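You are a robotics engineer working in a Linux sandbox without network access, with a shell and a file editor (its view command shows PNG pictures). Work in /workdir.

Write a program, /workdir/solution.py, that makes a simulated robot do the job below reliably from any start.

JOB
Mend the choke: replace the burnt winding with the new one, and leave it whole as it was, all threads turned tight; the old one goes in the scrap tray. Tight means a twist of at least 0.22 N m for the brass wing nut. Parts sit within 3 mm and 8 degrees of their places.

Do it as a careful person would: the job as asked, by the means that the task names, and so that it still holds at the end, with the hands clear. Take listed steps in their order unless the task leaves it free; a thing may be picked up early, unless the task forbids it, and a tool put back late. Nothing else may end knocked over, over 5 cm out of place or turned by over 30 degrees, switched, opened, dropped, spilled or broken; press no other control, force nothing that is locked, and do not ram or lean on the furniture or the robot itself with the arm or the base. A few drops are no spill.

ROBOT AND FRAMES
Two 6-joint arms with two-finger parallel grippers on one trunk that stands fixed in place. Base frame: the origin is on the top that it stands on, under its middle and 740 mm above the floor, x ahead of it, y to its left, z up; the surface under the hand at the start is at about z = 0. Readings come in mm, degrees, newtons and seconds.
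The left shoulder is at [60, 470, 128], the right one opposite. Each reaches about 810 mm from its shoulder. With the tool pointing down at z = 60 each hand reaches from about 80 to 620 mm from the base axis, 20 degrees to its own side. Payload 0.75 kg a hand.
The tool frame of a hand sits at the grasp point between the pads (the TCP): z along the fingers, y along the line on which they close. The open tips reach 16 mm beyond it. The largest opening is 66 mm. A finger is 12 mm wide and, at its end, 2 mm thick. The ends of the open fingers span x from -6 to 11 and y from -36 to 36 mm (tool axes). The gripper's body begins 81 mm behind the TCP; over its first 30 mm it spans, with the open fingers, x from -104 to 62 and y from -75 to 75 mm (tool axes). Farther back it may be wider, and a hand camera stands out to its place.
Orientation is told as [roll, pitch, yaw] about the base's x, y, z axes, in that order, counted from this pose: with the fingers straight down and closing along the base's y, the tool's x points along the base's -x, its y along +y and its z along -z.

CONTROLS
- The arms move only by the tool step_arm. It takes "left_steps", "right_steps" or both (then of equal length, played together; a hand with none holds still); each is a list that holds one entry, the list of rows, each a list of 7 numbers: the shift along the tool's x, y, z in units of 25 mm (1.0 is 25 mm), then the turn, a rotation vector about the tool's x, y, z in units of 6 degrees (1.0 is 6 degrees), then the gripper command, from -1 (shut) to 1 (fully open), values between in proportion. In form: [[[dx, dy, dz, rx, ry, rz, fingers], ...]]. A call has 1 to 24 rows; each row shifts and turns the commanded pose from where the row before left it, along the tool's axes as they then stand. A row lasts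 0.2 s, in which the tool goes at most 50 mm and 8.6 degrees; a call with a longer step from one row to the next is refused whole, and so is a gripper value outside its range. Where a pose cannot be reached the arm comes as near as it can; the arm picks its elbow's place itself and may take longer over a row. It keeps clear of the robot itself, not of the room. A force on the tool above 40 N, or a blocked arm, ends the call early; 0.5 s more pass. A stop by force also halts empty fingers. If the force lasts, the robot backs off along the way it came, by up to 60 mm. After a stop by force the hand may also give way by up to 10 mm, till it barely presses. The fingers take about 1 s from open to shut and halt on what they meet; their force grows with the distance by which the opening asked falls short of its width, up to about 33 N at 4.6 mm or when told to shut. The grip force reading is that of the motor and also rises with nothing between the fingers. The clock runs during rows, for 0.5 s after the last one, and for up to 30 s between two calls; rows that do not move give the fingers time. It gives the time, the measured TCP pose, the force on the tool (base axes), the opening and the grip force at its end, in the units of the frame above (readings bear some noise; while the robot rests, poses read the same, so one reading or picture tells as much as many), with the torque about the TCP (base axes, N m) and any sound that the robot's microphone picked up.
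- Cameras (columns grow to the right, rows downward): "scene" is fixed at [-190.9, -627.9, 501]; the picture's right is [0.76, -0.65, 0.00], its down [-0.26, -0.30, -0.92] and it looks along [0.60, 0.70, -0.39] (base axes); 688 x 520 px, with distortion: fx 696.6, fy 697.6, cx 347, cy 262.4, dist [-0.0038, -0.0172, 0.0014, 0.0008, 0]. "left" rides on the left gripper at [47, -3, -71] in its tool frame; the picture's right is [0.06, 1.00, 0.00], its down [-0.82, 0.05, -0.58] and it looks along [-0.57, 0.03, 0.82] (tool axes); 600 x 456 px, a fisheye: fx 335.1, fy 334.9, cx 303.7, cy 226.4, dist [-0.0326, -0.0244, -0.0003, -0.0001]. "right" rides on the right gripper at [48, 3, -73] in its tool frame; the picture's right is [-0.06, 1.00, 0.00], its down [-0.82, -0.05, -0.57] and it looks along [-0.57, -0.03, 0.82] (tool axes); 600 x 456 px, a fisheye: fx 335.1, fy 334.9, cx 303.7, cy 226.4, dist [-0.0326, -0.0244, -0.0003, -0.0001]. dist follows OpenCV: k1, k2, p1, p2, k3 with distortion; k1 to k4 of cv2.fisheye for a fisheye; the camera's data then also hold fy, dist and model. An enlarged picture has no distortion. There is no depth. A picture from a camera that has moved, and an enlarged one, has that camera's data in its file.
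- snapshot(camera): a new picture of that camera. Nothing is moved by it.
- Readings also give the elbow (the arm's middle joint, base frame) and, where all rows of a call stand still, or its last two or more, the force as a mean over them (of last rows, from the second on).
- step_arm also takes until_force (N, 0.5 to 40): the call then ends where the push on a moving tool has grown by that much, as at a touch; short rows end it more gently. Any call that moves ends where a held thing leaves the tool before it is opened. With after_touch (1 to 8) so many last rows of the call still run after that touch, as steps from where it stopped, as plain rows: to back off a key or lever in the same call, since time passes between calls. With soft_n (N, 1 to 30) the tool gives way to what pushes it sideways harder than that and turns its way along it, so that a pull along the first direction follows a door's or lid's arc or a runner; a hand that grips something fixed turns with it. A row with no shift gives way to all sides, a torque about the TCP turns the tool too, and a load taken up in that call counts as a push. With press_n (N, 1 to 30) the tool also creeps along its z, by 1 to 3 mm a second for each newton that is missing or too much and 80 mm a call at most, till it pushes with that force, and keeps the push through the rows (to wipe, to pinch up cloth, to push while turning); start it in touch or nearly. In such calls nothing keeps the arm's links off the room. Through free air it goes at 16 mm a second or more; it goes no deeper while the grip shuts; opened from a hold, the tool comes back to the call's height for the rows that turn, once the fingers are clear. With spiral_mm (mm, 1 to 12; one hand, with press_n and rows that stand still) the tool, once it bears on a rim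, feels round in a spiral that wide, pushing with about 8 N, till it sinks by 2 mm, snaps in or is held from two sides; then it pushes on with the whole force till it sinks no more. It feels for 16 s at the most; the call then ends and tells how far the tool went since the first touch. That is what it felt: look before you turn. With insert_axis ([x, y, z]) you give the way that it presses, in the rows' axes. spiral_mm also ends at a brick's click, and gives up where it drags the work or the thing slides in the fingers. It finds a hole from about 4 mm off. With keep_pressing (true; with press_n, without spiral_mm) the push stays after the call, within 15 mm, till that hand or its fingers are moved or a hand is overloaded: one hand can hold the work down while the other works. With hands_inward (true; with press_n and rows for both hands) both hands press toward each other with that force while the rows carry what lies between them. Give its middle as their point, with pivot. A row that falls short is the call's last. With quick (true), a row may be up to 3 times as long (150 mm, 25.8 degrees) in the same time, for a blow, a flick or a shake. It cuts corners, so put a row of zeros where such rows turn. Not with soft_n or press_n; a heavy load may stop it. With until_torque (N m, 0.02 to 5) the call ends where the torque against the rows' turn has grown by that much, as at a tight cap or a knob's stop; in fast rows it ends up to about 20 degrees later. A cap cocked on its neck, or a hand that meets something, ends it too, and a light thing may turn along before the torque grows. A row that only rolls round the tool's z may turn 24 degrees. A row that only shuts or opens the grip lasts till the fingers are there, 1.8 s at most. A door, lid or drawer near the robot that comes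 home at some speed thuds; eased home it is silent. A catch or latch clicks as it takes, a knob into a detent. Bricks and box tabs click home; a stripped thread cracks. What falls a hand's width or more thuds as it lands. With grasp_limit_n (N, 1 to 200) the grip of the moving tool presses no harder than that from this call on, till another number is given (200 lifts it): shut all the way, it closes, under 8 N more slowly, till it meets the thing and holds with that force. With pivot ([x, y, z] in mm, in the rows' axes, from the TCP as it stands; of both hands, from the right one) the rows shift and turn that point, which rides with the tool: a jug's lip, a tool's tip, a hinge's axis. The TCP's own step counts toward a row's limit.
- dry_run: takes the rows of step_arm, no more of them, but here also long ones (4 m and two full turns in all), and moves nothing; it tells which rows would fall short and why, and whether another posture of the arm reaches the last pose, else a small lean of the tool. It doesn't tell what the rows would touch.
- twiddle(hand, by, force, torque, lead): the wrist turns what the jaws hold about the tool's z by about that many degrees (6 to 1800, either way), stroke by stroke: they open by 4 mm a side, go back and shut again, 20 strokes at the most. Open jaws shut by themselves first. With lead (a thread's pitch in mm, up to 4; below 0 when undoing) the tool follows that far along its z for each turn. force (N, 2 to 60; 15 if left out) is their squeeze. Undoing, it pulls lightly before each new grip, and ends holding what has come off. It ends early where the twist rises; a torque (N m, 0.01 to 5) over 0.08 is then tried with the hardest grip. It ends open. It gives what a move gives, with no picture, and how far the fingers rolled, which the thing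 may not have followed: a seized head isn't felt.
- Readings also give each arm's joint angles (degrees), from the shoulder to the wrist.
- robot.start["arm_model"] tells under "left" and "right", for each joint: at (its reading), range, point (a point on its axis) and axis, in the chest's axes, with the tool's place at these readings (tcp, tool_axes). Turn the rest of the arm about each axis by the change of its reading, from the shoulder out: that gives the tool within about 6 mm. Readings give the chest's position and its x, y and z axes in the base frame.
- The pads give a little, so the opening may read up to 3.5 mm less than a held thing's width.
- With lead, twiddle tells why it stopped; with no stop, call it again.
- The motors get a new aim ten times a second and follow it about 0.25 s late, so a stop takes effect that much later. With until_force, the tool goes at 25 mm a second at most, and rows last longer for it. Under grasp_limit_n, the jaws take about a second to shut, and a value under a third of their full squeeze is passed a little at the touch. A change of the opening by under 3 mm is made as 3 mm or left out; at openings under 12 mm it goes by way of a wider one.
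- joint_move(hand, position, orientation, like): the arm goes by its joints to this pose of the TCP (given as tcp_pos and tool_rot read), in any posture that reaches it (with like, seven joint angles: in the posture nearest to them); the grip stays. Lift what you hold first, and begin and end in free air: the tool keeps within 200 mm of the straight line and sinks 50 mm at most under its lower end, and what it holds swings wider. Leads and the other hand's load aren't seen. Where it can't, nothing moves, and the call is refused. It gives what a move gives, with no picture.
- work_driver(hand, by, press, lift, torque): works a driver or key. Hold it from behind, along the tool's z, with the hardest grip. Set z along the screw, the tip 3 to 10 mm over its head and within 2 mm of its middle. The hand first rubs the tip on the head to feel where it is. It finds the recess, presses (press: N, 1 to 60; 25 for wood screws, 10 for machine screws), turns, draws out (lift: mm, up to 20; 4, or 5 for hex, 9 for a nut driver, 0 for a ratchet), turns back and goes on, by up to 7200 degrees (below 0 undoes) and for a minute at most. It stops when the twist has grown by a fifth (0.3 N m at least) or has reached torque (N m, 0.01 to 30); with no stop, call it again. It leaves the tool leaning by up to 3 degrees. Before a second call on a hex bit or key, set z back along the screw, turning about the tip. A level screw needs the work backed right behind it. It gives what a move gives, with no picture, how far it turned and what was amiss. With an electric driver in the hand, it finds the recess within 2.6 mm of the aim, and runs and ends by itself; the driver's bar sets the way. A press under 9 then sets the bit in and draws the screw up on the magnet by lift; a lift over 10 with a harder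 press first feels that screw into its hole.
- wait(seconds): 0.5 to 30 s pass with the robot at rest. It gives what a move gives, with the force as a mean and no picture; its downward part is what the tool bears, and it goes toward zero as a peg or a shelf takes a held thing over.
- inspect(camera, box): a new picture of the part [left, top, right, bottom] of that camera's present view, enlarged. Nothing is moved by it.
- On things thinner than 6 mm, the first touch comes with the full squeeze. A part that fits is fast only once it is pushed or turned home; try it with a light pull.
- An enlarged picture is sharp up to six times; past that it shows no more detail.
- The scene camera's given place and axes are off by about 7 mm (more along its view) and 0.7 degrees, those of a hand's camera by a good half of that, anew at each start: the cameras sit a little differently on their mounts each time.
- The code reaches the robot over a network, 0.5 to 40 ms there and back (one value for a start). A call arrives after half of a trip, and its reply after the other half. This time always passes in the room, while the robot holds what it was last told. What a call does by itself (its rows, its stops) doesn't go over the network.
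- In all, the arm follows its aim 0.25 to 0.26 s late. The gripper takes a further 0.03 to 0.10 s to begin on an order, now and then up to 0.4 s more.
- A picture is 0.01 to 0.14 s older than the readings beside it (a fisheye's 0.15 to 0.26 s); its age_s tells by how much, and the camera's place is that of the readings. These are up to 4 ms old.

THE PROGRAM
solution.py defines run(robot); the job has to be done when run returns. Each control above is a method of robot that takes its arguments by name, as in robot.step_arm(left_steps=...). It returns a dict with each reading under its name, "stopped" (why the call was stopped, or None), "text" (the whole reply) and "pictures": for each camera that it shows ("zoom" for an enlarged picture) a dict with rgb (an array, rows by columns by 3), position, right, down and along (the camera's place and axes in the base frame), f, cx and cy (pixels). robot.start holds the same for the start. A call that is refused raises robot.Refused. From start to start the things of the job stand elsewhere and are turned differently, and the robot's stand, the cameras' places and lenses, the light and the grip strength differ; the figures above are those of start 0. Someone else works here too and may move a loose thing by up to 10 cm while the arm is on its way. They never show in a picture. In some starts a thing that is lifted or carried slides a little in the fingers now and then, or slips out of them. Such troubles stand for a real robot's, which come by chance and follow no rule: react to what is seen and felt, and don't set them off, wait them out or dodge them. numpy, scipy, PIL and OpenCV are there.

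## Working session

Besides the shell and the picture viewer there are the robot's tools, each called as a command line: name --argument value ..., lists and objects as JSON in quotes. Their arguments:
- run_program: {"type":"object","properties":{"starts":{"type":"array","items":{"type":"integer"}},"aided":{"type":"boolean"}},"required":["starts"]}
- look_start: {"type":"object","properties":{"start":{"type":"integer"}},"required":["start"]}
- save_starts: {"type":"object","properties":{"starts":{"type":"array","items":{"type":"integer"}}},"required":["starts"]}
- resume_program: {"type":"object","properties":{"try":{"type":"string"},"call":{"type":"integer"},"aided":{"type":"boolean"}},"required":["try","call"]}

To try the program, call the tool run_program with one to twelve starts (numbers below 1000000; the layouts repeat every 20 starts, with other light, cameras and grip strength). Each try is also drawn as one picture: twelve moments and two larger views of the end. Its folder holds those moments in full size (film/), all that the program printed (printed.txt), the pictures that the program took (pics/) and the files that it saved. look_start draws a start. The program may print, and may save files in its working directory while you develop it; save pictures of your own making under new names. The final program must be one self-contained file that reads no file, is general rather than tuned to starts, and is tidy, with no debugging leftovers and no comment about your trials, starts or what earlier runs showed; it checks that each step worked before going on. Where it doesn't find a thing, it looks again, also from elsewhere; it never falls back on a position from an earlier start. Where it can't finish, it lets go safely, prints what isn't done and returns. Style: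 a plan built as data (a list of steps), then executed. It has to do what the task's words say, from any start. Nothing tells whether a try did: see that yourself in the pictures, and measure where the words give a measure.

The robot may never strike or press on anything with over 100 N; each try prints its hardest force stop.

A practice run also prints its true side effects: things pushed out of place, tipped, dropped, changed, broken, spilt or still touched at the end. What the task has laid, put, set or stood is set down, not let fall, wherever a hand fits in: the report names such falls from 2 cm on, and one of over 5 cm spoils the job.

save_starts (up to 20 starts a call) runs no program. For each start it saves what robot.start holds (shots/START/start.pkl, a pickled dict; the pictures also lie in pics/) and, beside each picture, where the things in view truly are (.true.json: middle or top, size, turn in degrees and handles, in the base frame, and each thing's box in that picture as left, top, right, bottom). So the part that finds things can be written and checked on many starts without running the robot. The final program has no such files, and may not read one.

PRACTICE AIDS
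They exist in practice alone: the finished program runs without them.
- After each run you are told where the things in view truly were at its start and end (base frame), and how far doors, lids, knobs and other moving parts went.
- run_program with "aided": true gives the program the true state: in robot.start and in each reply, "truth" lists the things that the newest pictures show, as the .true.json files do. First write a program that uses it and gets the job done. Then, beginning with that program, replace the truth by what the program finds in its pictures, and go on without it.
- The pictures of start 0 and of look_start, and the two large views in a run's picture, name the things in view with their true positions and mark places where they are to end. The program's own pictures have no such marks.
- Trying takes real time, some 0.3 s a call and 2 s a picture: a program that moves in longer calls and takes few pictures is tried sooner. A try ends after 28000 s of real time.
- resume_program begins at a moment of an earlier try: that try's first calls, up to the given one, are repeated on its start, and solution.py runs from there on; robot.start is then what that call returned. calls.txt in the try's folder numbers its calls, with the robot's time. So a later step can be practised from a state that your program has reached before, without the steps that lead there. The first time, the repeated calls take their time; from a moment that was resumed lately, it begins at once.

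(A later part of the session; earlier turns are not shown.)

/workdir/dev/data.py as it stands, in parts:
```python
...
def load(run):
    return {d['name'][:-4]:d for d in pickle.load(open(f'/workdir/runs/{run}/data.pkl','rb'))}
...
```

```bash
cd /workdir; sed -n 360,720p src/f_job.py
```

```text
        return None

    def plan_drag(self, part):
        """A hand, where it touches a part that no hand can lift where it lies, and the shift to a better place."""
        ground, P = Ground(self.things(part)), part.shape.points
        P = apply(part.T, P.clip(P.min(0) + [3, 3, 0], P.max(0) - [3, 3, 0]))
        touches = [tool for tool in part.touches() if ground.admits(tool, 0, 8)]
        for leans, far, yaw in product(([0], [24, -24]), range(50, 171, 30), range(0, 360, 30)):
            shift = (self.choke @ pose(yaw=yaw))[:3, 0] * far
            path = P + np.linspace(0, shift, far // 3)[:, None]
            blocked = ground.height(path, 0) > P[:, 2] + 2
            if (blocked & ~blocked[0]).any() or path[-1, :, 0].min() < 130:
                continue
            if self.takes(part, pose(shift) @ part.T, part.odd_grips(Ground([]), leans), ground):
                for tool, hand in product(touches, self.hands):
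                    tools = [pose(step) @ tool for step in np.linspace(0, shift * (1 + LAG / far), far // 20 + 2)]
                    if all(ground.admits(T, 0, 8) for T in tools) and self.reach(hand, tools + [raised(tool, 25)], ground) is not None:
                        return hand, tool, shift
        raise Again(f'no hand can take the {part.name}')

    def grasp(self, hand, part, tool, tolerance):
        if not hand.settle(tool, tolerance, tries=5) and not hand.settle(tool, 0.9, tries=10):
            raise Again(f'the {hand.name} hand does not come to rest at the {part.name}')
        hand.fingers(0)
        note('  shut', hand.opening)

    def pick(self, part, hand, grip):
        hand.fingers(part.opening(grip))
        self.travel(hand, self.hover(part, part.T, grip))
        for _ in range(3):
            self.observe(hand, part)
            miss = gap(hand.tool(), self.hover(part, part.T, grip))
            if norm(miss[:2]) < 2 and abs(miss[5]) < 3:
                break
            hand.settle(self.hover(part, part.T, grip), 1.0)
        hand.settle(part.T @ grip, 1.0)
        self.observe(hand, part)
        self.grasp(hand, part, part.T @ grip, 0.5)
        if not -5.5 < hand.opening - part.width(grip) < 2:
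            hand.fingers(part.opening(grip))
            raise Again(f'the fingers missed the {part.name}')
        hand.part, part.hand, part.held = part, hand, inv(hand.tool()) @ part.T

    def lift(self, part):
        """Lifts a part straight up till it is seen to be free."""
        hand, start = part.hand, part.where()
        hand.load = part.kg
        for _ in range(3):
            goal, grip = self.over(part, start), inv(part.held)
            hand.drive([hand.posture(goal @ grip)], 6, False)
            hand.settle(goal @ grip, 1.5, 6, False, 3)
            self.observe(hand, part)
            if not part.aloft(start) or part.shape.bottom(part.T) > part.free_z - 0.5:
                return
            if part.T[2, 3] < start[2, 3] + 2:
                break
        self.lower(part, start, start[2, 3])
        self.release(part)
        raise Again(f'the {part.name} does not come free')

    def line_up(self, part, over):
        hand = part.hand
        for _ in range(6):
            self.observe(hand, part, at_choke=True)
            miss = gap(part.where(), over)
            note('  line up', miss)
            swing = 0 if part.shape in (NUT, BUSH) else math.radians(abs(miss[5])) * part.shape.radius
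            if norm(miss[:2]) + swing < 0.5 and norm(miss[3:5]) < 1.2:
                break
            hand.settle(over @ inv(part.held), 0.35)

    def lower(self, part, T, z):
        """Lowers the part over T till its underside is at z or it bears on something; tells what is left."""
        hand, beyond, left = part.hand, 1.0, math.inf
        for _ in range(3):
            hand.drive([hand.posture(raised(T, z - beyond - T[2, 3]) @ inv(part.held))], 5, False)
            before, left = left, part.where()[2, 3] - z
            note('  lowered', z, gap(part.where(), T))
            if left < 0.5 or left > before - 0.5:
                break
            beyond += min(left + 0.5, 2.5)
        return left

    def fit_in(self, part, T):
        hand, over = part.hand, self.over(part, T)
        stages = [part.free_z - 7, T[2, 3]] if part.free_z - T[2, 3] > 10 else [T[2, 3]]
        self.travel(hand, over @ inv(part.held))
        for _ in range(4):
            self.line_up(part, over)
            if all(self.lower(part, T, z) < 3.2 for z in stages):
                return self.release(part)
            hand.settle(over @ inv(part.held), 1.0, 6, False, 3)
        raise Again(f'the {part.name} does not go in')

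    def set_down(self, part, T):
        hand, tray = part.hand, self.parts['tray']
        self.travel(hand, self.over(part, T, 48) @ inv(part.held))
        sight = self.observe(hand, part)
        if part.shape.bottom(T) > 1:
            in_tray = inv(tray.T) @ T
            self.measure(hand, sight, tray)
            T = raised(flat(tray.T @ in_tray), T[2, 3])
        hand.drive([hand.posture(raised(T, 9) @ inv(part.held))], 10)
        if self.lower(part, T, T[2, 3] - 1) > 6:
            raise Again(f'something is in the way of the {part.name}')
        self.release(part, tilt_of(T) > 5)

    def release(self, part, tipping=False):
        hand = part.hand
        self.let_go(part)
        hand.drive([hand.posture(self.hover(part, part.T, inv(part.held)))], 10)
        if tipping:
            part.lost = True
            raise Again(f'the {part.name} has been turned over')
        self.observe(hand, part)

    def drag(self, part):
        """Draws a part along the table with the finger tips pressed on its top."""
        hand, tool, shift = self.plan_drag(part)
        note('drag', part.name, hand.name, part.T[:3, 3], shift, 'lean', 180 - tilt_of(tool))
        touch = inv(part.T) @ tool
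        hand.fingers(0)
        self.travel(hand, raised(tool, 15))
        self.observe(hand, part)
        tool = part.T @ touch
        hand.settle(raised(tool, 6), 1.0)
        hand.drive([hand.posture(tool)], 5, False)
        try:
            hand.load = -0.5 - part.kg
            hand.drive([hand.posture(pose(shift * (1 + LAG / norm(shift))) @ tool)], 5, False)
        finally:
            hand.load, part.T, part.lost = 0.0, pose(shift) @ part.T, True
            hand.drive([hand.posture(raised(hand.tool(), 25))], 8, False)
        raise Again(f'the {part.name} has been dragged')

    def bring(self, part, goals, there):
        """Moves a part till it is there."""
        for _ in range(5):
            if not part.hand and there():
                return
            move = self.plan_move(part, goals)
            if move is None and part.hand:
                raise Again(f'there is no room for the {part.name}')
            if move is None:
                self.drag(part)
            hand, grip, T = move
            note('move', part.name, hand.name, T[:3, 3], yaw_of(T), 'slant', tilt_of(T), 'lean', 180 - tilt_of(part.where() @ grip), 180 - tilt_of(T @ grip))
            if not part.hand:
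                self.pick(part, hand, grip)
                self.lift(part)
            (self.fit_in if part.aloft(T) else self.set_down)(part, T)
        raise Again(f'the {part.name} does not get to its place')

    # ---- the wing nuts

    def nut_hand(self, nut):
        """Brings the hand that reaches it best over a nut."""
        options = [(hand, grip, hand.solve(self.hover(nut, nut.T, grip))) for hand in self.hands for grip in nut.grips]
        options = [option for option in options if option[2] is not None]
        if not options:
            raise Failed(f'no hand reaches the {nut.name}')
        hand, grip, _ = max(options, key=lambda o: o[2][2] - abs(o[2][5]) / 100)
        hand.fingers(ROUND_NUT)
        self.travel(hand, self.hover(nut, nut.T, grip))
        self.observe(hand, nut)
        return hand

    def straddle(self, hand, nut, way, grips):
        """Shuts the fingers on the nut; tells how far the wrist can then turn that way."""
        hand.fingers(ROUND_NUT)
        options = [(hand.solve(nut.T @ grip), grip) for grip in grips]
        options = [(q, grip) for q, grip in options if q is not None and abs(q[5]) < 162]
        if not options:
            raise Again(f'the {hand.name} hand cannot reach the {nut.name}')
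        q, grip = max(options, key=lambda o: o[0][5] * hand.side * way)
        if abs(q[5] - hand.q[5]) > 12:
            hand.roll((hand.q[5] - q[5]) * hand.side, ROUND_NUT)
            self.observe(hand, nut, False)
        stud = (self.choke @ nut.seat)[:2, 3]
        self.grasp(hand, nut, pose([*stud, nut.T[2, 3]], yaw=yaw_of(nut.T)) @ grip, 0.8)
        if not (10 < hand.opening < 14 if grips is HUB_GRIPS else hand.opening > 27.5):
            raise Again(f'the fingers missed the {nut.name}')
        return min(180.0, 168 + hand.q[5] * hand.side * way)

    def stroke(self, hand, nut, by, play=0.0, **options):
        """Turns the nut by the wrist; tells whether the twist stopped it."""
        before, opening = hand.q[5], hand.opening
        stopped = hand.roll(by, 0, **options)
        turned = (before - hand.q[5]) * hand.side - play
        nut.T = nut.T @ pose([0, 0, -turned / 360], yaw=-turned)
        nut.undone -= turned / 360
        note('  stroke', by, turned, hand.q[5], hand.opening, hand.torque, nut.T[2, 3])
        if hand.opening < opening - 6:
            raise Again(f'the fingers slid off the {nut.name}')
        return stopped

    def leave(self, hand, nut):
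        hand.relax()
        hand.fingers(ROUND_NUT)
        hand.drive([hand.posture(raised(hand.tool(), 26))], 10)
        self.observe(hand, nut)

    # ---- the steps

    def survey(self):
        """Learns how the cameras sit and how the arms truly stand, and finds the things."""
        for hand in self.hands:
            for tool in (None, pose([340, 360 * hand.side, 230], DOWN), pose([220, 200 * hand.side, 230], DOWN)):
                if tool is not None:
                    self.travel(hand, tool)
                if hand.find_mount():
                    break
            else:
                raise Failed(f'the {hand.name} camera does not show its fingers')
        if self.choke is None and not any(self.find_choke(hand, hand.look()) for hand in self.hands):
            self.look_round()
        for hand in self.hands[::-1]:
            seen = 0
            for swing, back, z in ((55, 110, 220), (0, 110, 205), (30, 70, 195), (45, 140, 235), (15, 90, 235)):
                tool = self.lookout(hand, self.choke[:3, 3], swing, back, z)
                if seen < 3 and hand.solve(tool) is not None:
                    sight = self.scan(hand, tool)
                    if seen:
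                        self.find_new(hand, sight)
                    seen += sight.shows_choke
            if seen < 2:
                raise Again(f'the {hand.name} hand does not see the choke')
        if any(part.lost for part in self.parts.values()):
            self.look_round()

    def undo(self, nut):
        """Turns a nut off its stud; ends holding it."""
        if nut.hand or not self.seated(nut):
            return
        hand = self.nut_hand(nut)
        if nut.undone < 0.3:
            self.stroke(hand, nut, -self.straddle(hand, nut, -1, HUB_GRIPS), -PLAY)
        for _ in range(30):
            self.stroke(hand, nut, -self.straddle(hand, nut, -1, WING_GRIPS))
            if nut.undone > THREAD_Z - NUT_Z + 0.5:
                before, nut.undone = hand.tool(), nut.undone - 0.9
                hand.drive([hand.posture(raised(before, 6))], 5, False)
                note('  pull', hand.tool()[2, 3] - before[2, 3])
                if hand.tool()[2, 3] > before[2, 3] + 2.2:
                    nut.T[2, 3] = min(nut.T[2, 3], THREAD_Z)
                    hand.part, nut.hand, nut.held = nut, hand, inv(before) @ nut.T
                    return self.lift(nut)
                hand.relax()
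        raise Failed(f'the {nut.name} does not come off')

    def park(self, part):
        if part.shape is NUT:
            self.undo(part)
        self.bring(part, [], lambda: apply(part.T, part.shape.points)[:, 2].max() < (30 if part.free_z > LEG_TOP else 55))

    def scrap(self, part):
        tray = self.parts['tray']
        self.bring(part, [flat(tray.T) @ pose([0, 0, 4], yaw=yaw) for yaw in (0, 180, 90, -90)],
                   lambda: (abs(apply(inv(tray.T) @ part.T, part.shape.middle)) < [62, 37, 35]).all())

    def seat(self, part):
        def in_place():
            miss = inv(seat) @ part.T
            return norm(miss[:2, 3]) < 2.5 and abs(miss[2, 3] + 1) < 3.8 and tilt_of(miss) < 4
        seat = raised(self.choke @ part.seat, (THREAD_Z - NUT_Z) * (part.shape is NUT))
        self.bring(part, [seat @ pose(yaw=yaw) for yaw in ((0, 180, 90, -90) if part.shape in (NUT, BUSH) else (0, 180))], in_place)

    def run_down(self, nut):
        """Turns a nut down till it is just short of its bush, so that the bar stays level."""
        hand = self.nut_hand(nut)
        for _ in range(24):
            if nut.T[2, 3] < NUT_Z + 2.6:
                return self.leave(hand, nut)
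            self.stroke(hand, nut, self.straddle(hand, nut, 1, WING_GRIPS), until_torque=0.15)
        raise Failed(f'the {nut.name} does not run down its thread')

    def twist_up(self, hand, nut, torque):
        """Turns a nut down till the twist rises, then on in small steps till the wrist reads that torque."""
        for _ in range(14):
            room = self.straddle(hand, nut, 1, HUB_GRIPS)
            end = hand.q[5] - room * hand.side
            if self.stroke(hand, nut, room - 20, pace=8, until_torque=0.2):
                nut.T = nut.T @ pose(yaw=PLAY)
                while (hand.q[5] - end) * hand.side > 0:
                    self.stroke(hand, nut, np.clip((torque + 0.15 - hand.torque[2]) / 0.1, 1.5, 4))
                    if hand.torque[2] > torque:
                        return
        raise Failed(f'the {nut.name} does not get tight')

    def snug(self, nut):
        """Turns a nut down till the bar bears on both nuts, then eases it, so that the other can level the bar."""
        hand = self.nut_hand(nut)
        self.twist_up(hand, nut, 0.2)
        self.stroke(hand, nut, -min(150, self.straddle(hand, nut, -1, HUB_GRIPS)), -PLAY / 2)
        self.leave(hand, nut)

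    def tighten(self, nut):
        hand = self.nut_hand(nut)
        self.twist_up(hand, nut, TIGHT)
        self.leave(hand, nut)
        if nut.T[2, 3] > NUT_Z + 3:
            raise Again(f'the {nut.name} is not down on its bush')

    def clear(self):
        """Sets down whatever a hand still holds, and takes both hands away."""
        for hand in self.hands:
            if hand.part:
                self.park(hand.part)
        for hand in sorted(self.hands, key=lambda h: h.resting):
            hand.fingers(max(hand.opening, 50))
            self.rest(hand)

    def recover(self):
        """Frees the hands from whatever was broken off, and looks round."""
        for hand in self.hands:
            part = hand.part
            if part and self.holds(hand) and self.seated(part):
                self.lower(part, part.where(), part.seat[2, 3])
                self.let_go(part)
            if not hand.part and hand.grip == -1:
                hand.fingers(50)
        self.look_round()

    def carry_out(self, step, *names):
        for attempt in range(12):
            try:
                if attempt and step != 'survey':
                    self.recover()
                return getattr(self, step)(*[self.parts[name] for name in names])
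            except (Again, self.hands[0].robot.Refused) as trouble:
                last = trouble
                note('AGAIN', trouble)
        raise Failed(last)


PLAN = [('survey',),
        ('undo', 'left nut'), ('park', 'left nut'), ('park', 'left bush'),
        ('undo', 'right nut'), ('park', 'right nut'), ('park', 'right bush'),
        ('park', 'bar'), ('park', 'yoke'), ('scrap', 'burnt winding'),
        ('seat', 'new winding'), ('seat', 'yoke'), ('seat', 'bar'),
        ('seat', 'left bush'), ('seat', 'left nut'), ('run_down', 'left nut'),
        ('seat', 'right bush'), ('seat', 'right nut'), ('run_down', 'right nut'), ('snug', 'right nut'),
        ('tighten', 'left nut'), ('tighten', 'right nut'), ('tighten', 'left nut'),
        ('clear',)]


def run(robot):
    job = Job(robot)
    for k, step in enumerate(PLAN):
        try:
            job.carry_out(*step)
        except Failed as why:
            print(f'Stopped: {why}.  Not done:', ', '.join(' '.join(left) for left in PLAN[k:]))
            try:
                job.carry_out('clear')
            except Failed as why:
                print(f'The hands are not clear: {why}.')
            return
    print('The choke is mended.')
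```

```bash
cd /workdir; ls runs | tail -30; tail -60 runs/024_start53/log.txt | cut -c1-200; cat dev/plan.py; cat dev/hooks.py; cat dev/ed.py
```

```text
020_start52
020_start53
020_start54
020_start55
020_start56
020_start57
020_start58
020_start59
021_start53
021_start60
022_start61
022_start62
022_start72
022_start74
023_start63
023_start65
023_start72
023_start74
024_start32
024_start50
024_start52
024_start53
024_start54
024_start64
024_start66
024_start67
024_start68
024_start69
024_start70
024_start71
   drive r t=979 mv [-0.4  0.7 -0.5] miss [-0.02  0.17  0.52  0.02 -0.15 -0.02] dq [ 0.05 -0.06  0.01 -0.11 -0.05  0.05] bias [-0.    0.51  0.4  -0.03 -0.24  0.04] band [0.14 1.29 0.35 0.18 0.18 0.11]
  locate 0.64 320.01 [-0.06  0.   -0.06  0.03 -0.01 -0.  ]
  see right bush 0.75 54.83 [ 0.04 -0.    0.03  0.   -0.13  0.  ] o125.jpg err [0.1 0.1 1.1] ttilt 1 at [365.9 -23.7 132.6] yaw -91.9 tilt 0.2 held [-0.33  0.05 -0.44 -0.12  0.47  0.18]
  line up [ 0.07  0.12  0.59 -0.13 -0.14 -0.02]
   drive r t=982 mv [ -0.   -0.3 -13.6] miss [ 0.17 -0.32 -2.43 -0.34  0.26 -0.1 ] dq [-0.04  0.43 -0.34  0.02  0.33  0.05] bias [-0.    0.51  0.4  -0.03 -0.24  0.04] band [0.14 1.29 0.35 0.18 0.18 0.
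  lowered 120.00 [ 0.08 -0.44 11.55 -0.33  0.27 -0.09]
   drive r t=984 mv [ -0.2   0.2 -12.6] miss [ 0.33 -0.02  2.21  0.15 -0.09 -0.02] dq [-0.03 -0.11 -0.22  0.01  0.15 -0.02] bias [-0.    0.51  0.4  -0.03 -0.24  0.04] band [0.14 1.29 0.35 0.18 0.18 0.
  lowered 105.00 [ 0.36  0.01  1.22  0.15 -0.1  -0.01]
   drive r t=986 mv [-0.3  0.  -3.9] miss [ 0.18 -0.08  3.48  0.2  -0.11 -0.02] dq [-0.03 -0.19 -0.32  0.01  0.28 -0.02] bias [-0.    0.51  0.4  -0.03 -0.24  0.04] band [0.14 1.29 0.35 0.18 0.18 0.11]
  lowered 105.00 [ 0.2  -0.03  0.78  0.19 -0.12 -0.01]
   drive r t=990 mv [ 0.1  0.  17.9] miss [-0.16 -0.22  0.1   0.02 -0.02  0.05] dq [ 0.01 -0.16  0.27 -0.01 -0.15 -0.04] bias [-0.    0.53  0.38 -0.03 -0.23  0.04] band [0.14 1.3  0.35 0.18 0.18 0.11]
  locate 0.56 512.41 [-0.16  0.95  0.68 -0.4   0.03  0.01]
  see right bush 0.71 80.83 [ 0.69  0.18 -0.39 -0.21 -0.24 -0.  ] o126.jpg err [-0.5 -0.7  0.2] ttilt 0 at [366.2 -24.5 105.7] yaw -91.9 tilt 0.0
STEP seat right nut call 665 t 989.5
move right nut right [365.79 -23.82 120.3 ] -91.87 slant 0.00 lean 0.66 0.00
   drive r t=998 mv [-67.9 -86.5 -94.5] miss [-0.46 -1.36 -0.71 -0.22 -0.08 -0.14] dq [ 0.04 -0.08  0.29 -0.2  -0.05  0.27] bias [-0.    0.59  0.26 -0.01 -0.2   0.02] band [0.14 1.3  0.35 0.18 0.18 0.
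  locate 0.83 15.95 [-0.21 -0.01 -0.54 -0.05 -0.01  0.07]
  see right nut 0.72 164.50 [ 0.57 -0.93  0.86 -1.02  0.13 -0.19] o127.jpg err [0.7 0.3 1.1] ttilt 0 at [ 294.7 -106.2    1.4] yaw -98.1 tilt 0.4
   drive r t=1001 mv [ -1.    0.7 -25.8] miss [-0.43 -0.11 -0.39 -0.04  0.15  0.06] dq [-0.01  0.05  0.01  0.12  0.06 -0.13] bias [-0.01  0.56  0.25 -0.03 -0.22  0.04] band [0.14 1.3  0.35 0.17 0.18 0
  locate 0.00 0.00 [0. 0. 0. 0. 0. 0.]
  see right nut 0.76 177.83 [ 0.04 -0.14 -0.15 -0.14  0.27  0.31] o128.jpg err [0.6 0.2 1. ] ttilt 0 at [ 294.5 -106.2    1.3] yaw -97.8 tilt 0.7
  shut 32.90
   drive r t=1005 mv [ 0.2 -0.  14. ] miss [ 0.92  1.17  2.21  0.25 -0.19  0.05] dq [-0.01 -0.13 -0.26 -0.03  0.08 -0.04] bias [-0.01  0.56  0.25 -0.03 -0.22  0.04] band [0.14 1.3  0.35 0.17 0.18 0.11
  locate 0.80 15.88 [ 0.44 -0.01  0.11 -0.05 -0.06  0.04]
  see right nut 0.78 165.13 [-0.51  0.12  0.57  0.2   0.25  0.17] o129.jpg err [0.8 0.5 0.3] ttilt 0 at [ 295.8 -105.    16.6] yaw -97.9 tilt 0.8 held [-0.38 -0.    0.42 -0.04  0.37 -0.06]
   drive r t=1010 mv [ 67.5  85.3 115.2] miss [ 0.21  0.16  9.37  0.73 -0.54 -0.09] dq [ 0.01 -0.4  -1.09 -0.05  0.59  0.06] bias [-0.01  0.84  0.4  -0.03 -0.28  0.03] band [0.14 1.28 0.35 0.17 0.18 0
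  locate 0.73 374.95 [ 0.49 -0.32 -0.03 -0.11 -0.02  0.15]
  see right nut 0.78 166.51 [ 0.04  0.01 -0.02  0.07 -0.32  0.13] o130.jpg err [-0.2  0.5  0.2] ttilt 1 at [365.7 -23.1 141.5] yaw -92.2 tilt 1.1 held [-0.4  -0.01  0.39  0.03  0.04  0.08]
  line up [-0.06  0.67  9.51  0.72 -0.88 -0.34]
   drive r t=1012 mv [ 0.3 -0.5 -9.5] miss [-0.01  0.57 -1.1  -0.07  0.2   0.06] dq [-0.01  0.48 -0.7   0.12  0.39 -0.06] bias [-0.01  0.73  0.44 -0.09 -0.28  0.04] band [0.14 1.27 0.35 0.17 0.18 0.11
   drive r t=1013 mv [ 0.  -0.6  1.1] miss [ 0.67  0.18 -3.13 -0.21  0.01 -0.02] dq [-0.01  0.27  0.11 -0.11 -0.19 -0.  ] bias [-0.01  0.55  0.44 -0.05 -0.18  0.05] band [0.14 1.34 0.36 0.17 0.18 0.11
   drive r t=1014 mv [-0.7 -0.2  3.1] miss [-0.01  0.19 -2.06 -0.06  0.07 -0.09] dq [ 0.    0.01  0.38  0.03 -0.29  0.11] bias [-0.01  0.48  0.4  -0.06 -0.12  0.05] band [0.14 1.36 0.38 0.17 0.19 0.11
   drive r t=1016 mv [ 0.  -0.2  2.1] miss [-0.52 -0.52 -0.55 -0.24  0.19 -0.11] dq [ 0.01  0.12 -0.12  0.02  0.3   0.1 ] bias [-0.01  0.49  0.38 -0.05 -0.19  0.01] band [0.14 1.36 0.39 0.17 0.18 0.11
   drive r t=1017 mv [0.5 0.5 0.6] miss [ 0.12  0.15 -0.21 -0.01  0.02 -0.11] dq [-0.01  0.13 -0.21  0.02  0.1   0.1 ] bias [-0.01  0.45  0.39 -0.05 -0.19 -0.02] band [0.14 1.37 0.38 0.17 0.18 0.12] F
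  locate 0.74 382.90 [-0.05 -0.17 -0.05  0.04 -0.02 -0.1 ]
  see right nut 0.76 168.31 [ 0.09 -0.01 -0.16 -0.07 -0.07 -0.13] o131.jpg err [-1.   0.3  0.7] ttilt 0 at [365.9 -23.5 132. ] yaw -91.8 tilt 0.1 held [-0.33 -0.    0.23 -0.04 -0.02 -0.05]
  line up [ 0.06  0.27 -0.01  0.04 -0.03  0.09]
   drive r t=1020 mv [ -0.   -0.5 -12.7] miss [-0.55 -0.04  1.92  0.02 -0.01  0.12] dq [ 0.05 -0.06 -0.26 -0.01  0.29 -0.09] bias [-0.01  0.45  0.39 -0.05 -0.19 -0.02] band [0.14 1.37 0.38 0.17 0.18 0
  lowered 120.30 [-0.55 -0.03  0.92  0.02 -0.02  0.13]
   drive r t=1022 mv [ 0.6  0.  -3.3] miss [-0.54 -0.05  3.22  0.19 -0.12  0.08] dq [ 0.04 -0.29 -0.08  0.01  0.15 -0.05] bias [-0.01  0.45  0.39 -0.05 -0.19 -0.02] band [0.14 1.37 0.38 0.17 0.18 0.12
  lowered 120.30 [-0.51  0.02  0.82  0.19 -0.13  0.09]
   drive r t=1026 mv [-0.   0.5 26.8] miss [ 0.08  0.16 -4.74 -0.44  0.28  0.01] dq [ 0.01  0.46  0.08 -0.02 -0.01 -0.01] bias [-0.01  0.31  0.35 -0.05 -0.17 -0.02] band [0.14 1.32 0.39 0.17 0.18 0.12
  locate 0.72 415.05 [ 0.6   0.44  1.49  0.33 -0.19  0.05]
  see right nut 0.73 166.40 [-0.35 -0.43  0.29 -0.15 -0.   -0.09] o132.jpg err [-0.4  0.4  1.1] ttilt 0 at [365.4 -23.5 121.4] yaw -91.9 tilt 0.2
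STEP run_down right nut call 694 t 1026.0
AGAIN the right hand finds no way
AGAIN the right hand finds no way
AGAIN the right hand finds no way
AGAIN the right hand finds no way
AGAIN the right hand finds no way
AGAIN the right hand finds no way
AGAIN the right hand finds no way
AGAIN the right hand finds no way
AGAIN the right hand finds no way
AGAIN the right hand finds no way
AGAIN the right hand finds no way
AGAIN the right hand finds no way
STEP clear call 695 t 1027.5
   drive r t=1034 mv [ -15.4 -338.6   66. ] miss [-0.93 -0.73  3.46  0.31 -0.62  0.02] dq [-0.09 -0.67  0.05  0.05 -0.07 -0.11] bias [-0.    0.59  0.3  -0.06 -0.13  0.  ] band [0.14 1.31 0.39 0.17 0.1
END call 698 t 1035.1
from data import *
import lib
lib.note=lambda *a,**k:None
class Fake:
    class Refused(Exception): pass
    def __init__(s,n): s.start=pickle.load(open(f'/workdir/shots/{n%20}/start.pkl','rb'))
def job_of(run,name):
    d=load(run)[name]; job=Job(Fake(int(run.split('start')[1])))
    job.choke=d['choke']
    for n,T in d['things'].items():
        p=job.parts[n]; p.T,p.lost=T,False
    return job

# ======== dev hooks
import time, pickle
np.set_printoptions(precision=2, suppress=True, linewidth=200)
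LOG = open('log.txt', 'w')
def log(*a):
    print(*a, file=LOG, flush=True)
def overlay(sight, items, blinds=(), name=None):
    ims = []
    for v in sight.views:
        im = v.image.clip(0,255).astype(np.uint8).copy()
        for k, (sh, T) in enumerate(items):
            P, H, W = sight.pieces(v, sh, T, list(blinds)+[(s,t,0) for s,t in items if t is not T])
            for a, b in zip(sight.pixels(v, apply(T, P-H*.4)), sight.pixels(v, apply(T, P+H*.4))):
                cv2.line(im, tuple((a*16).astype(int)), tuple((b*16).astype(int)), [(0,255,0),(0,255,255),(255,0,255)][min(k,2)], 1, cv2.LINE_AA, 4)
        ims.append(cv2.copyMakeBorder(im, 0, 600-im.shape[0], 0, 0, 0))
    im = np.hstack(ims)
    if name: cv2.imwrite(name, im[...,::-1])
    return im
_drive = Hand.drive
def drive(self, goals, speed=25.0, free=True):
    q0 = self.q
    r = None
    try: _drive(self, goals, speed, free)
    except Again as e: r = e
    g = lambda a,b: gap(self.chain.forward(a)[0], self.chain.forward(b)[0])
    log('   drive', self.name[0], 't=%.0f'%self.reply['t'], 'mv', g(goals[-1],q0)[:3].round(1), 'miss', g(self.q,goals[-1]), 'dq', self.q-goals[-1], 'bias', self.bias, 'band', self.band, 'F', self.reply[self.name+'_force'], r or '')
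    if r: raise r
Hand.drive = drive
CNT=[0]; CORE_T=[None]
def fmt(a):
    return '%.2f'%a if isinstance(a,(float,np.floating)) else a
def note(*a, sight=None, job=None, hand=None, part=None, fit=None, looks=None):
    a=[fmt(v) for v in a]
    if sight is not None:
        CNT[0]+=1; name='o%03d.jpg'%CNT[0]; a.append(name)
        tn={'left nut':'brass','right nut':'brass','left bush':'white','right bush':'white','bar':'clamp','yoke':'laminated','new winding':'winding','burnt winding':'burnt','tray':'scrap'}[part.name]
        c=apply(fit.T,part.shape.middle); core=[t for t in TRUTH[0] or [] if t['name']=='choke core']
        tr=[t for t in TRUTH[0] or [] if t['name'].startswith(tn) and 'centre' in t]
        if core: CORE_T[0]=pose(np.array(core[0]['centre'])*[1,1,0],yaw=-90+((core[0]['yaw']+180)%180-90))
        if tr and CORE_T[0] is not None:
            c=apply(CORE_T[0]@inv(job.choke),c); t=min(tr,key=lambda t:norm(t['centre']-c)); a+=['err',(c-t['centre']).round(1),'ttilt',t['tilt']]
        overlay(sight,[(CORE,job.choke),(part.shape,fit.T)],job.blinds(hand,part,CORE),name)
        a+=['at',fit.T[:3,3].round(1),'yaw %.1f tilt %.1f'%(yaw_of(fit.T),tilt_of(fit.T))]
        if part.hand and part.grips: a+=['held',gap(inv(hand.tool())@fit.T,min((inv(g) for g in part.grips),key=lambda g:norm(gap(inv(hand.tool())@fit.T,g)[3:])))]
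        DATA.append(dict(name=name,part=part.name,T=fit.T,camera=sight.camera,choke=job.choke,tool=hand.tool(),opening=hand.opening,held=bool(part.hand),hand=hand.name,
            things={p.name:p.where() for p in job.parts.values() if not p.lost},truth=TRUTH[0],call=ROBOT[0].n,pics=[v.raw for v in sight.views]))
        if looks: DATA[-1]['looks']=[dict(camera=s.camera,pics=[v.raw for v in s.views],tool=b[0][1]) for s,b in looks]
    log(*a)
DATA=[]; CALLS=[]; TRUTH=[None]; ROBOT=[None]
_vinit=View.__init__
def vinit(self,picture):
    _vinit(self,picture); self.raw={k:(cv2.imencode('.jpg',v,[cv2.IMWRITE_JPEG_QUALITY,97,cv2.IMWRITE_JPEG_SAMPLING_FACTOR,cv2.IMWRITE_JPEG_SAMPLING_FACTOR_444])[1] if k=='rgb' else v) for k,v in picture.items()}
View.__init__=vinit
class Counter:
    def __init__(s,robot): s.r=robot; s.start=robot.start; s.n=0; s.t=0; ROBOT[0]=s; s.Refused=robot.Refused
    def __getattr__(s,k):
        f=getattr(s.r,k)
        def g(**kw):
            s.n+=1; r=f(**kw); CALLS.append((k,kw,{a:b for a,b in r.items() if a not in('pictures','text')})); s.t=r.get('t',0) or s.t
            if r.get('truth'): TRUTH[0]=r['truth']
            if r.get('stopped') or 'sound' in r['text'].lower() or 'heard' in r['text'].lower(): log('  !!',s.n,k,r['stopped'],'|',' '.join(l for l in r['text'].split('\n') if not l.startswith(('left_','right_','chest')))[:400])
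            return r
        return g

_carry=Job.carry_out
def carry(self,*a):
    log('STEP',*a,'call',ROBOT[0].n,'t',ROBOT[0].t); return _carry(self,*a)
Job.carry_out=carry
_run=run
def run(robot):
    import traceback
    try: _run(Counter(robot))
    except Exception:
        log(traceback.format_exc()); print(traceback.format_exc()[-300:])
    log('END call',ROBOT[0].n,'t',ROBOT[0].t)
    pickle.dump(DATA,open('data.pkl','wb')); pickle.dump(CALLS,open('calls.pkl','wb'))
class Ed:
    def __init__(s,p): s.p='/workdir/'+p; s.s=open(s.p).read()
    def rep(s,a,b):
        assert s.s.count(a)==1,(s.s.count(a),a)
        s.s=s.s.replace(a,b)
    def between(s,a,b,new):
        i=s.s.index(a); j=s.s.index(b,i) if b else len(s.s); s.s=s.s[:i]+new+s.s[j:]
    def __enter__(s): return s
    def __exit__(s,e,*a):
        if e is None: open(s.p,'w').write(s.s)
```

```bash
cd /workdir; cat src/a_geometry.py; cat src/b_shapes.py
```

```text
"""Mend the choke: take it apart, swap the burnt winding for the new one, put it together again.

The arms' readings are some degrees off, so every step is guided by the hand cameras: wire models of the
choke and its parts are fitted to the edges in the pictures.  Lengths are in mm, angles in degrees, and a
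pose is a 4 x 4 matrix.  A part's origin is the middle of its underside, with x along the choke.
"""
import math
from functools import lru_cache
from itertools import cycle, islice, product

import cv2
import numpy as np
from scipy.spatial import ConvexHull
from scipy.spatial.transform import Rotation


class Failed(Exception):
    """A step cannot be finished."""


    """Something is not as it was thought to be: the robot looks round and begins the step anew."""


# ---------------------------------------------------------------- poses

DOWN = np.diag([-1.0, 1.0, -1.0])       # the tool's axes with the fingers straight down
norm = np.linalg.norm


def turn(vector):
    return Rotation.from_rotvec(vector, degrees=True).as_matrix()


def pose(p=(0, 0, 0), R=None, yaw=0.0):
    T = np.eye(4)
    T[:3, :3] = turn([0, 0, yaw]) if R is None else R
    T[:3, 3] = p
    return T


def rigid(T):
    return pose(T[:3, 3], Rotation.from_matrix(T[:3, :3]).as_matrix())


def inv(T):
    return pose(-T[:3, :3].T @ T[:3, 3], T[:3, :3].T)


def apply(T, P):
    return P @ T[:3, :3].T + T[:3, 3]


def twist(d):
    return pose(d[:3], turn(d[3:]))


def rotation_vector(R):
    return Rotation.from_matrix(R).as_rotvec(degrees=True)


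def gap(A, B):
    """The shift and the turn from pose B to pose A."""
    return np.r_[A[:3, 3] - B[:3, 3], rotation_vector(A[:3, :3] @ B[:3, :3].T)]


def raised(T, dz):
    return pose([0, 0, dz]) @ T


def flat(T):
    return pose([T[0, 3], T[1, 3], 0], yaw=yaw_of(T))


def yaw_of(T):
    return math.degrees(math.atan2(T[1, 0], T[0, 0]))


def tilt_of(T):
    return math.degrees(math.acos(np.clip(T[2, 2], -1, 1)))


def lever(r):
    """Carries a small shift and turn from one point to another that lies r from it."""
    S = np.eye(6)
    S[:3, 3:] = np.radians(np.cross(np.eye(3), r).T)
    return S


def spread(*sigma):
    return np.diag(np.square(np.array(sigma, float)))


# ---------------------------------------------------------------- wire models

WOOD, PALE, RED, BRASS, DARK, HIDDEN = 1, 2, 4, 8, 16, 32       # the tones of a picture, one bit each


def rectangle(a, b, r=0.0, at=(0, 0)):
    corners = [(1, 1), (-1, 1), (-1, -1), (1, -1)]
    return np.array([(sx * (a / 2 - r) + r * math.cos(t), sy * (b / 2 - r) + r * math.sin(t))
                     for k, (sx, sy) in enumerate(corners)
                     for t in np.radians(np.linspace(0, 90, 5 if r else 1) + 90 * k)]) + at


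def circle(r, at=(0, 0)):
    t = np.radians(np.arange(0, 360, 15))
    return 1.004 * r * np.c_[np.cos(t), np.sin(t)] + at


def level(outline, z):
    return np.c_[outline, np.full(len(outline), z)]


def rim(outline, z, up=1, weight=1.0):
    """Edges drawn on a level face.  An edge is: two ends, two face normals, sharpness, weight."""
    A = level(outline, z)
    return np.c_[A, np.roll(A, 1, 0), np.tile([0, 0, up, 0, 0, up, 1, weight], (len(A), 1))]


class Solid:
    """The convex hull of some points; with weight 0 it only hides what lies behind it."""

    def __init__(self, points, weight=1.0, tone=PALE, samples=120):
        points = np.asarray(points, float)
        hull = ConvexHull(points)
        faces = hull.equations
        self.planes = np.unique(faces.round(5), axis=0)
        edges = []
        for i, neighbours in enumerate(hull.neighbors):
            for k, j in enumerate(neighbours):
                bend = faces[i, :3] @ faces[j, :3]
                if j > i and bend < 0.99999:
                    a, b = np.delete(hull.simplices[i], k)
                    edges.append(np.r_[points[a], points[b], faces[i, :3], faces[j, :3], bend < 0.8, weight])
        self.edges = np.array(edges)
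        triangles = points[hull.simplices]
        area = norm(np.cross(triangles[:, 1] - triangles[:, 0], triangles[:, 2] - triangles[:, 0]), axis=1)
        rng = np.random.default_rng(0)
        k = rng.choice(len(area), samples, p=area / area.sum())
        self.skin = np.einsum('nk,nkd->nd', rng.dirichlet([1, 1, 1], len(k)), triangles[k])
        self.corners = points[hull.vertices]
        self.weight, self.tone = weight, tone


def prism(outline, z0, z1, weight=1.0, tone=PALE, top=None, samples=120):
    return Solid(np.vstack([level(outline, z0), level(outline if top is None else top, z1)]), weight, tone, samples)


class Shape:
    """Convex solids and drawn edges that make up one rigid thing."""

    def __init__(self, solids, rims=()):
        self.solids = solids
        edges = np.vstack([s.edges for s in solids] + list(rims))
        self.edges = edges[edges[:, 13] > 0]
        self.planes = np.vstack([s.planes for s in solids])
        self.first = np.cumsum([0] + [len(s.planes) for s in solids])[:-1]
        self.points = np.vstack([np.vstack([s.corners, s.skin]) for s in solids])
        self.tones = np.concatenate([np.full(len(s.corners) + len(s.skin), s.tone) for s in solids])
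        low, high = self.points.min(0), self.points.max(0)
        self.middle, self.radius = (low + high) / 2, norm(high - low) / 2

    def bottom(self, T):
        return (self.points @ T[2, :3]).min() + T[2, 3]

    def hides(self, eye, P, grow=0.0):
        """Which of the points P cannot be seen from the eye."""
        d0 = self.planes[:, :3] @ eye + self.planes[:, 3] - grow
        d1 = P @ self.planes[:, :3].T + self.planes[:, 3] - grow
        t = d0 / (d0 - d1 + 1e-12)
        enter = np.where(d0 > 0, np.where(d1 < 0, t, 9.0), 0.0)
        leave = np.where((d0 <= 0) & (d1 > 0), t, 1.0)
        return (np.maximum.reduceat(enter, self.first, 1) < np.minimum.reduceat(leave, self.first, 1)).any(1)


STUD_X, STUD_TOP, LEG_X, LEG_TOP, PIN_TOP = 86.0, 127.0, 52.0, 74.0, 82.0
WINDING_Z, BAR_Z, BUSH_Z, NUT_Z, THREAD_Z = 26.0, 96.0, 105.0, 114.0, 120.3


def winding_solids(flange_tone, wire_tone, x=0.0, z=0.0):
    flange, at = rectangle(46, 48, 3, (x, 0)), (x, 0)
    return [prism(flange, z, z + 2.3, 1, flange_tone), prism(flange, z + 43.7, z + 46, 1, flange_tone),
            prism(rectangle(43, 45, 8, at), z + 2, z + 44, 0, wire_tone),
            prism(rectangle(43.9, 45.9, 8.4, at), z + 16.5, z + 29.6, 1, wire_tone)]


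def winding_shape(flange_tone, wire_tone):
    hole = rectangle(23, 24.8)
    return Shape(winding_solids(flange_tone, wire_tone), [rim(hole, 46), rim(hole, 0, -1)])


def core_shape():
    solids = [prism(rectangle(203.4, 83), 0, 3.8), prism(rectangle(150, 47.2), 23.8, 26),
              prism(rectangle(150, 30), 3, 24, 0, PALE | DARK), prism(rectangle(22, 24), 26, LEG_TOP - 2, 0, PALE | DARK)]
    for side in (-1, 1):
        stud, leg = (side * STUD_X, 0), (side * LEG_X, 0)
        solids += winding_solids(PALE, RED | BRASS, side * LEG_X, WINDING_Z)
        solids += [prism(circle(2.5, leg), LEG_TOP - 2, PIN_TOP, 0), prism(circle(2.9, stud), 3, STUD_TOP - 1.5),
                   prism(circle(2.9, stud), STUD_TOP - 1.5, STUD_TOP, top=circle(2, stud))]
    return Shape(solids)


def nut_shape():
    wing = [(6.8, 2.9), (12.6, 4.9), (16.7, 10.9), (16.7, 16.5), (14.5, 19.4), (10, 18.4), (4.9, 8.4)]
    wings = [Solid([(side * x, y, z) for x, z in wing for y in (-1.5, 1.5)], 1, BRASS) for side in (-1, 1)]
    return Shape([prism(circle(6.95), 0, 9, 1, BRASS)] + wings, [rim(circle(4), 9)])


def drilled(solid, radius, x, height):
    return Shape([solid], [rim(circle(radius, (side * x, 0)), z, up) for side in (-1, 1) for z, up in ((height, 1), (0, -1))])


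def tray_shape():
    walls = [prism(rectangle(170, 3, at=(0, side * 58.5)), 0, 32, 0, RED | DARK) for side in (-1, 1)]
    walls += [prism(rectangle(3, 120, at=(side * 83.5, 0)), 0, 32, 0, RED | DARK) for side in (-1, 1)]
    return Shape([prism(rectangle(164, 114, 8), 0, 4, 0, RED)] + walls,
                 [rim(rectangle(170, 120, 9.5), 32), rim(rectangle(165.6, 115.6, 7.3), 32, 1, 0.5)])


CORE = core_shape()
NUT = nut_shape()
BUSH = Shape([prism(circle(8), 0, 9)])
BAR = drilled(prism(rectangle(192, 20, 3), 0, 9), 3.65, STUD_X, 9)
YOKE = drilled(prism(rectangle(126, 24), 0, 22, 1, PALE | DARK), 2.95, LEG_X, 22)
NEW_WINDING = winding_shape(PALE, RED | BRASS)
BURNT_WINDING = winding_shape(DARK | PALE, DARK | PALE)
TRAY = tray_shape()


@lru_cache(None)
def gripper_shape(opening):
    """The fingers and the body in the tool's frame; the fingers' outline makes its edges."""
    solids, outline = [], []
    for side in (-1, 1):
        def at(x, y, z):
            return [x, side * (y + opening / 2), z]
        near, far, back = at(8.4, -0.1, 16), at(-1.65, -0.1, 16), at(8.4, 1.5, 16)
        shoulder, heel = at(17, 20.6, -27), at(-23.6, 6.1, -45)
        solids.append(Solid([near, far, back, at(-1.65, 1.5, 16), at(17, 4.3, -27), shoulder, heel,
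                             at(-23.6, 25, -45), at(-26, 7, -56), at(19, 30, -56), at(19, 7, -56)], 0))
        knuckle = [(17, -30), (22, -35), (24.5, -41), (24, -48), (21, -80), (-21, -80), (-21, -50)]
        solids.append(Solid([at(x, y, z) for x, z in knuckle for y in (5.2, 29)], 0))
        outline += [a + b + [1, 0, -1, 1, 0, -1, 1, 1]
                    for a, b in ((near, far), (near, back), (back, shoulder), (far, heel))]
    solids.append(prism(rectangle(55, 150, at=(-5, 0)), -110, -81, 0, samples=400))
    return Shape(solids, [np.array(outline, float)])


HOUSING = Shape([prism(rectangle(166, 70, at=(-21, 0)), -120, -81, 0, samples=600),
                 prism(rectangle(44, 44, at=(52, 0)), -100, -62, 0),
                 prism(rectangle(70, 80), -225, -120, 0, samples=400)])
```

```bash
cd /workdir; cat dev/data.py; cat dev/show.sh; cat dev/t12.py; python3 - <<'E'
import pickle
C=pickle.load(open('runs/024_start53/calls.pkl','rb'))
for i in range(684,698):
    k,kw,r=C[i]
    print(i+1,k,r.get('right_joint angles'),r.get('right_tcp_pos'),r.get('right_tool_rot'))
E
```

```text
import os; os.environ['OMP_NUM_THREADS']='1'
import sys; sys.path.insert(0,'/workdir')
import pickle, numpy as np, cv2
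from lib import *
np.set_printoptions(precision=2, suppress=True, linewidth=200)
def load(run):
    return {d['name'][:-4]:d for d in pickle.load(open(f'/workdir/runs/{run}/data.pkl','rb'))}
def sight_of(d):
    if 'sight' not in d:
        vs=[View({**p,'rgb':cv2.imdecode(p['rgb'],1)}) for p in d['pics']]
        s=Sight(vs[0],d['camera']); s.views=vs; d['sight']=s
    return d['sight']
def blinds_of(d,*but):
    P=make_parts()
    b=[(gripper_shape(round(d['opening'])),d['tool'],1.2)]+[(P[n].shape,T,0) for n,T in d['things'].items() if n not in but]
    return b if 'core' in but or d['choke'] is None else b+[(CORE,d['choke'],0)]
def overlay(sight, items, blinds=(), k=1, views=None):
    ims = []
    for v in views or sight.views:
        im = cv2.resize(v.image.clip(0,255).astype(np.uint8),None,fx=k,fy=k,interpolation=cv2.INTER_CUBIC)
        for i, (sh, T) in enumerate(items):
            P, H, W = sight.pieces(v, sh, T, list(blinds)+[(s,t,0) for s,t in items if t is not T])
            for a, b in zip(sight.pixels(v, apply(T, P-H*.3)), sight.pixels(v, apply(T, P+H*.3))):
                cv2.line(im, tuple((((a+.5)*k-.5)*16).astype(int)), tuple((((b+.5)*k-.5)*16).astype(int)), [(0,255,0),(0,255,255),(255,0,255)][min(i,2)], 1, cv2.LINE_AA, 4)
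        ims.append(cv2.copyMakeBorder(im, 0, int(600*k)-im.shape[0], 0, 0, 0))
    return np.hstack(ims)
def save(ims,cols=2,name='/tmp/m.png'):
    h=max(i.shape[0] for i in ims); w=max(i.shape[1] for i in ims)
    ims=[cv2.copyMakeBorder(i,0,h-i.shape[0],0,w-i.shape[1],0) for i in ims]
    while len(ims)%cols: ims.append(ims[0]*0)
    cv2.imwrite(name,np.vstack([np.hstack(ims[i:i+cols]) for i in range(0,len(ims),cols)])[...,::-1])
def scan(recs, make, x0, steps, doubt, but=None, T=None, rounds=3):
    """coordinate search on shape parameters"""
    def f(x):
        sh=make(*x); tot=0
        for d in recs:
            s=sight_of(d); t=d['T'] if T is None else T(d)
            fit=s.refine(s.views,sh,t,t,doubt,blinds_of(d,but or d['part']),widths=(2,1.2)); tot+=fit.score
        return tot/len(recs)
    x=np.array(x0,float); best=f(x); st=np.array(steps,float)
    for r in range(rounds):
        for i in range(len(x)):
            if not st[i]: continue
            for sg in (1,-1):
                imp=False
                while True:
                    y=x.copy(); y[i]+=sg*st[i]; v=f(y)
                    if v>best+1e-5: x,best,imp=y,v,True
                    else: break
                if imp: break
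        st/=2
    return x,best
#!/bin/bash
# show.sh run... : the trouble lines of the logs from the first DROP / slip on
for r in "$@"; do echo == $r; grep -E "^STEP|^DROP|AGAIN|FAILED|^move|^drag|examined|Traceback|left the tool|force" /workdir/runs/$r/log.txt | sed -n '/DROP\|left the tool\|AGAIN/,$p' | sed 's/  */ /g; s/; the commanded.*//' | cut -c1-150; done
from t6 import *
import io,contextlib,re
runs=['016_start%d'%s for s in (41,42,43,44,45,46,50)]+['020_start%d'%s for s in (47,48,49,51,52,53,54,55,56,57,58,59)]+['021_start60']
for run in runs[int(sys.argv[1])::2]:
    f=io.StringIO(); job=job_of(run,'o004'); c=job.choke[:2,3].round()
    with contextlib.redirect_stdout(f): whole(job)
    L=f.getvalue().strip().split('\n'); out=[]
    for l in L:
        m=re.match(r'(.{14}) (\w+) from .* to \[(.*)\] yaw \S+ slant (\S+) lean (\S+) -> (\S+)',l)
        if not m or 'DRAG' in l: out.append('!!'+l); continue
        x,y,z=map(float,m[3].split())
        if z<1: out.append('%s(%s %d,%d%s)'%(''.join(w[:2] for w in m[1].split()),m[2][0],x,y,'' if int(m[5])<5 else ' lean'+m[5]))
    print(run[-2:],c,len(L),' '.join(out))
685 step_arm [56.1, 48.0, 0.0, 29.3, -2.7, 104.3, 56.6] [374.1, -18.7, 151.3] [-2.7, -1.4, -1.1]
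686 snapshot None None None
687 inspect None None None
688 step_arm [56.1, 46.5, 0.0, 34.1, -2.7, 100.9, 56.6] [373.5, -19.2, 140.5] [-2.8, -1.4, -0.9]
689 step_arm [56.1, 46.2, 0.0, 34.8, -2.7, 100.4, 56.6] [373.5, -19.2, 140.4] [-2.6, -1.5, -1.0]
690 step_arm [56.1, 46.1, 0.0, 34.9, -2.7, 100.4, 56.6] [373.5, -19.3, 140.4] [-2.6, -1.5, -1.0]
691 step_arm [56.1, 46.1, 0.0, 34.9, -2.7, 100.4, 56.6] [373.4, -19.3, 140.4] [-2.6, -1.5, -1.0]
692 step_arm [56.1, 50.8, 0.0, 21.6, -2.7, 109.5, 56.6] [373.5, -18.7, 162.4] [-3.0, -1.2, -1.3]
693 snapshot None None None
694 inspect None None None
695 step_arm [56.1, 50.8, 0.0, 21.4, -2.7, 109.5, 56.6] [373.9, -18.5, 163.4] [-2.9, -1.3, -1.3]
696 step_arm [56.1, 50.8, 0.0, 21.4, -2.7, 109.5, 56.6] [374.0, -18.7, 164.2] [-2.8, -1.3, -1.4]
697 step_arm [22.2, -7.5, 0.0, 97.5, -2.6, 90.6, 20.9] [357.7, -357.9, 233.6] [-2.6, -0.4, 1.3]
698 step_arm [22.2, -7.5, 0.0, 97.5, -2.5, 90.7, 20.9] [357.3, -357.8, 233.6] [-2.6, -0.3, 1.3]
```

```bash
cd /workdir; grep -n -B14 -A6 "fingers missed" runs/024_start67/log.txt | cut -c1-220
```

```text
141-   drive l t=222 mv [-0.1  0.2 -6.1] miss [ 1.77 -2.    5.69 -0.67 -0.57 -0.11] dq [-0.01 -0.82 -0.23 -0.04  0.17 -0.09] bias [-0.05  0.37  0.33 -0.11 -0.04 -0.16] band [0.15 0.98 0.36 0.1  0.17 0.14] F [-3.2, 2.8, 8
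142-  lowered -1.00 [ 1.87 -2.33  1.15 -0.7  -0.54 -0.11]
143-   drive l t=226 mv [-0.1  0.8 18. ] miss [ 0.06 -0.27  0.63 -0.12  0.05 -0.22] dq [-0.05 -0.08 -0.05  0.15  0.05 -0.37] bias [-0.07  0.42  0.34 -0.12 -0.05 -0.1 ] band [0.15 0.97 0.36 0.11 0.17 0.15] F [-0.2, -1.3, 
144-  locate 0.75 20.05 [-0.84  0.3   0.09  0.04  0.01 -0.28]
145-  see left bush 0.75 87.80 [ 0.48  1.06  0.39 -0.42  0.37  0.  ] o025.jpg err [ 0.4 -0.3  1.1] ttilt 0 at [283.2 222.3   1.6] yaw -93.2 tilt 0.3
146-STEP undo right nut call 145 t 226.3
147-   drive l t=235 mv [ 50.1 147.4 191.9] miss [-0.03  1.51 -0.74 -0.19  0.17  0.06] dq [-0.45 -0.07  0.21  0.25 -0.07 -0.39] bias [-0.03  0.43  0.31 -0.14 -0.08 -0.06] band [0.14 0.97 0.36 0.11 0.17 0.16] F [1.0, -0.6
148-   drive r t=239 mv [  5.4 348.5 -67.5] miss [ 0.81 -0.5   3.44  0.23 -0.06  0.1 ] dq [-0.13  0.02 -0.72  0.09  0.48 -0.19] bias [ 0.02  0.86  0.1  -0.01 -0.07  0.06] band [0.12 1.05 0.38 0.13 0.17 0.14] F [-9.5, -14
149-  locate 0.69 463.52 [ 0.49  0.23  2.74 -0.31 -0.14 -0.27]
150-  see right nut 0.75 161.50 [-0.09 -0.34  0.77 -0.22 -0.07 -0.08] o026.jpg err [-0.3  0.1  0.5] ttilt 0 at [372.3 -10.3 114.8] yaw -93.1 tilt 0.2
151-  locate 0.77 70.49 [-0.23 -0.31 -2.18  0.35 -0.01 -0.39]
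152-  see right nut 0.81 43.88 [-0.12  0.08 -0.98 -0.01 -0.09  0.23] o027.jpg err [ 0.1  0.1 -0.5] ttilt 0 at [372.8 -10.3 113.8] yaw -92.9 tilt 0.1
153-   drive r t=244 mv [ -1.2  -0.3 -31.4] miss [-0.03 -0.52 -2.67 -0.29  0.15  0.09] dq [-0.01  0.17  0.2  -0.05 -0.05 -0.11] bias [ 0.02  0.74  0.02  0.   -0.07  0.09] band [0.12 1.08 0.37 0.12 0.17 0.13] F [1.5, 2.1,
154-  shut 14.70
155:AGAIN the fingers missed the right nut
156-   drive r t=253 mv [ -12.2 -347.9   95.6] miss [-0.29  1.28  0.68  0.25 -0.22  0.  ] dq [ 0.13 -0.17  0.05  0.18 -0.18  0.12] bias [ 0.01  0.82 -0.01 -0.04 -0.01  0.09] band [0.12 1.08 0.37 0.13 0.17 0.13] F [-1.2, 
157-   drive l t=257 mv [  37.9 -272.    -3.4] miss [ 1.    0.63  2.63  0.04 -0.2   0.18] dq [-0.06  0.1  -0.66 -0.19  0.48  0.05] bias [-0.02  0.49  0.42 -0.1  -0.15 -0.07] band [0.14 0.97 0.36 0.11 0.17 0.16] F [1.8, -
158-  locate 0.73 161.23 [-0.45 -1.83 -0.45  0.21 -0.19 -0.06]
159-   drive l t=264 mv [-39.1 269.    2.1] miss [-0.44 -0.03 -1.28 -0.06  0.1   0.17] dq [-0.02 -0.02  0.26  0.1  -0.17  0.15] bias [-0.01  0.51  0.3  -0.13 -0.09 -0.09] band [0.14 0.97 0.35 0.11 0.17 0.15] F [1.2, -1.4
160-   drive r t=270 mv [ 12.7 347.1 -67. ] miss [ 0.54  0.35  4.19  0.28 -0.17 -0.15] dq [-0.03  0.18 -1.14  0.03  0.63  0.15] bias [ 0.02  0.96  0.1  -0.04 -0.06  0.06] band [0.12 1.09 0.36 0.13 0.17 0.13] F [3.1, 5.1,
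161-  locate 0.70 515.38 [-0.13  0.71  2.83 -0.14 -0.21 -0.06]
```

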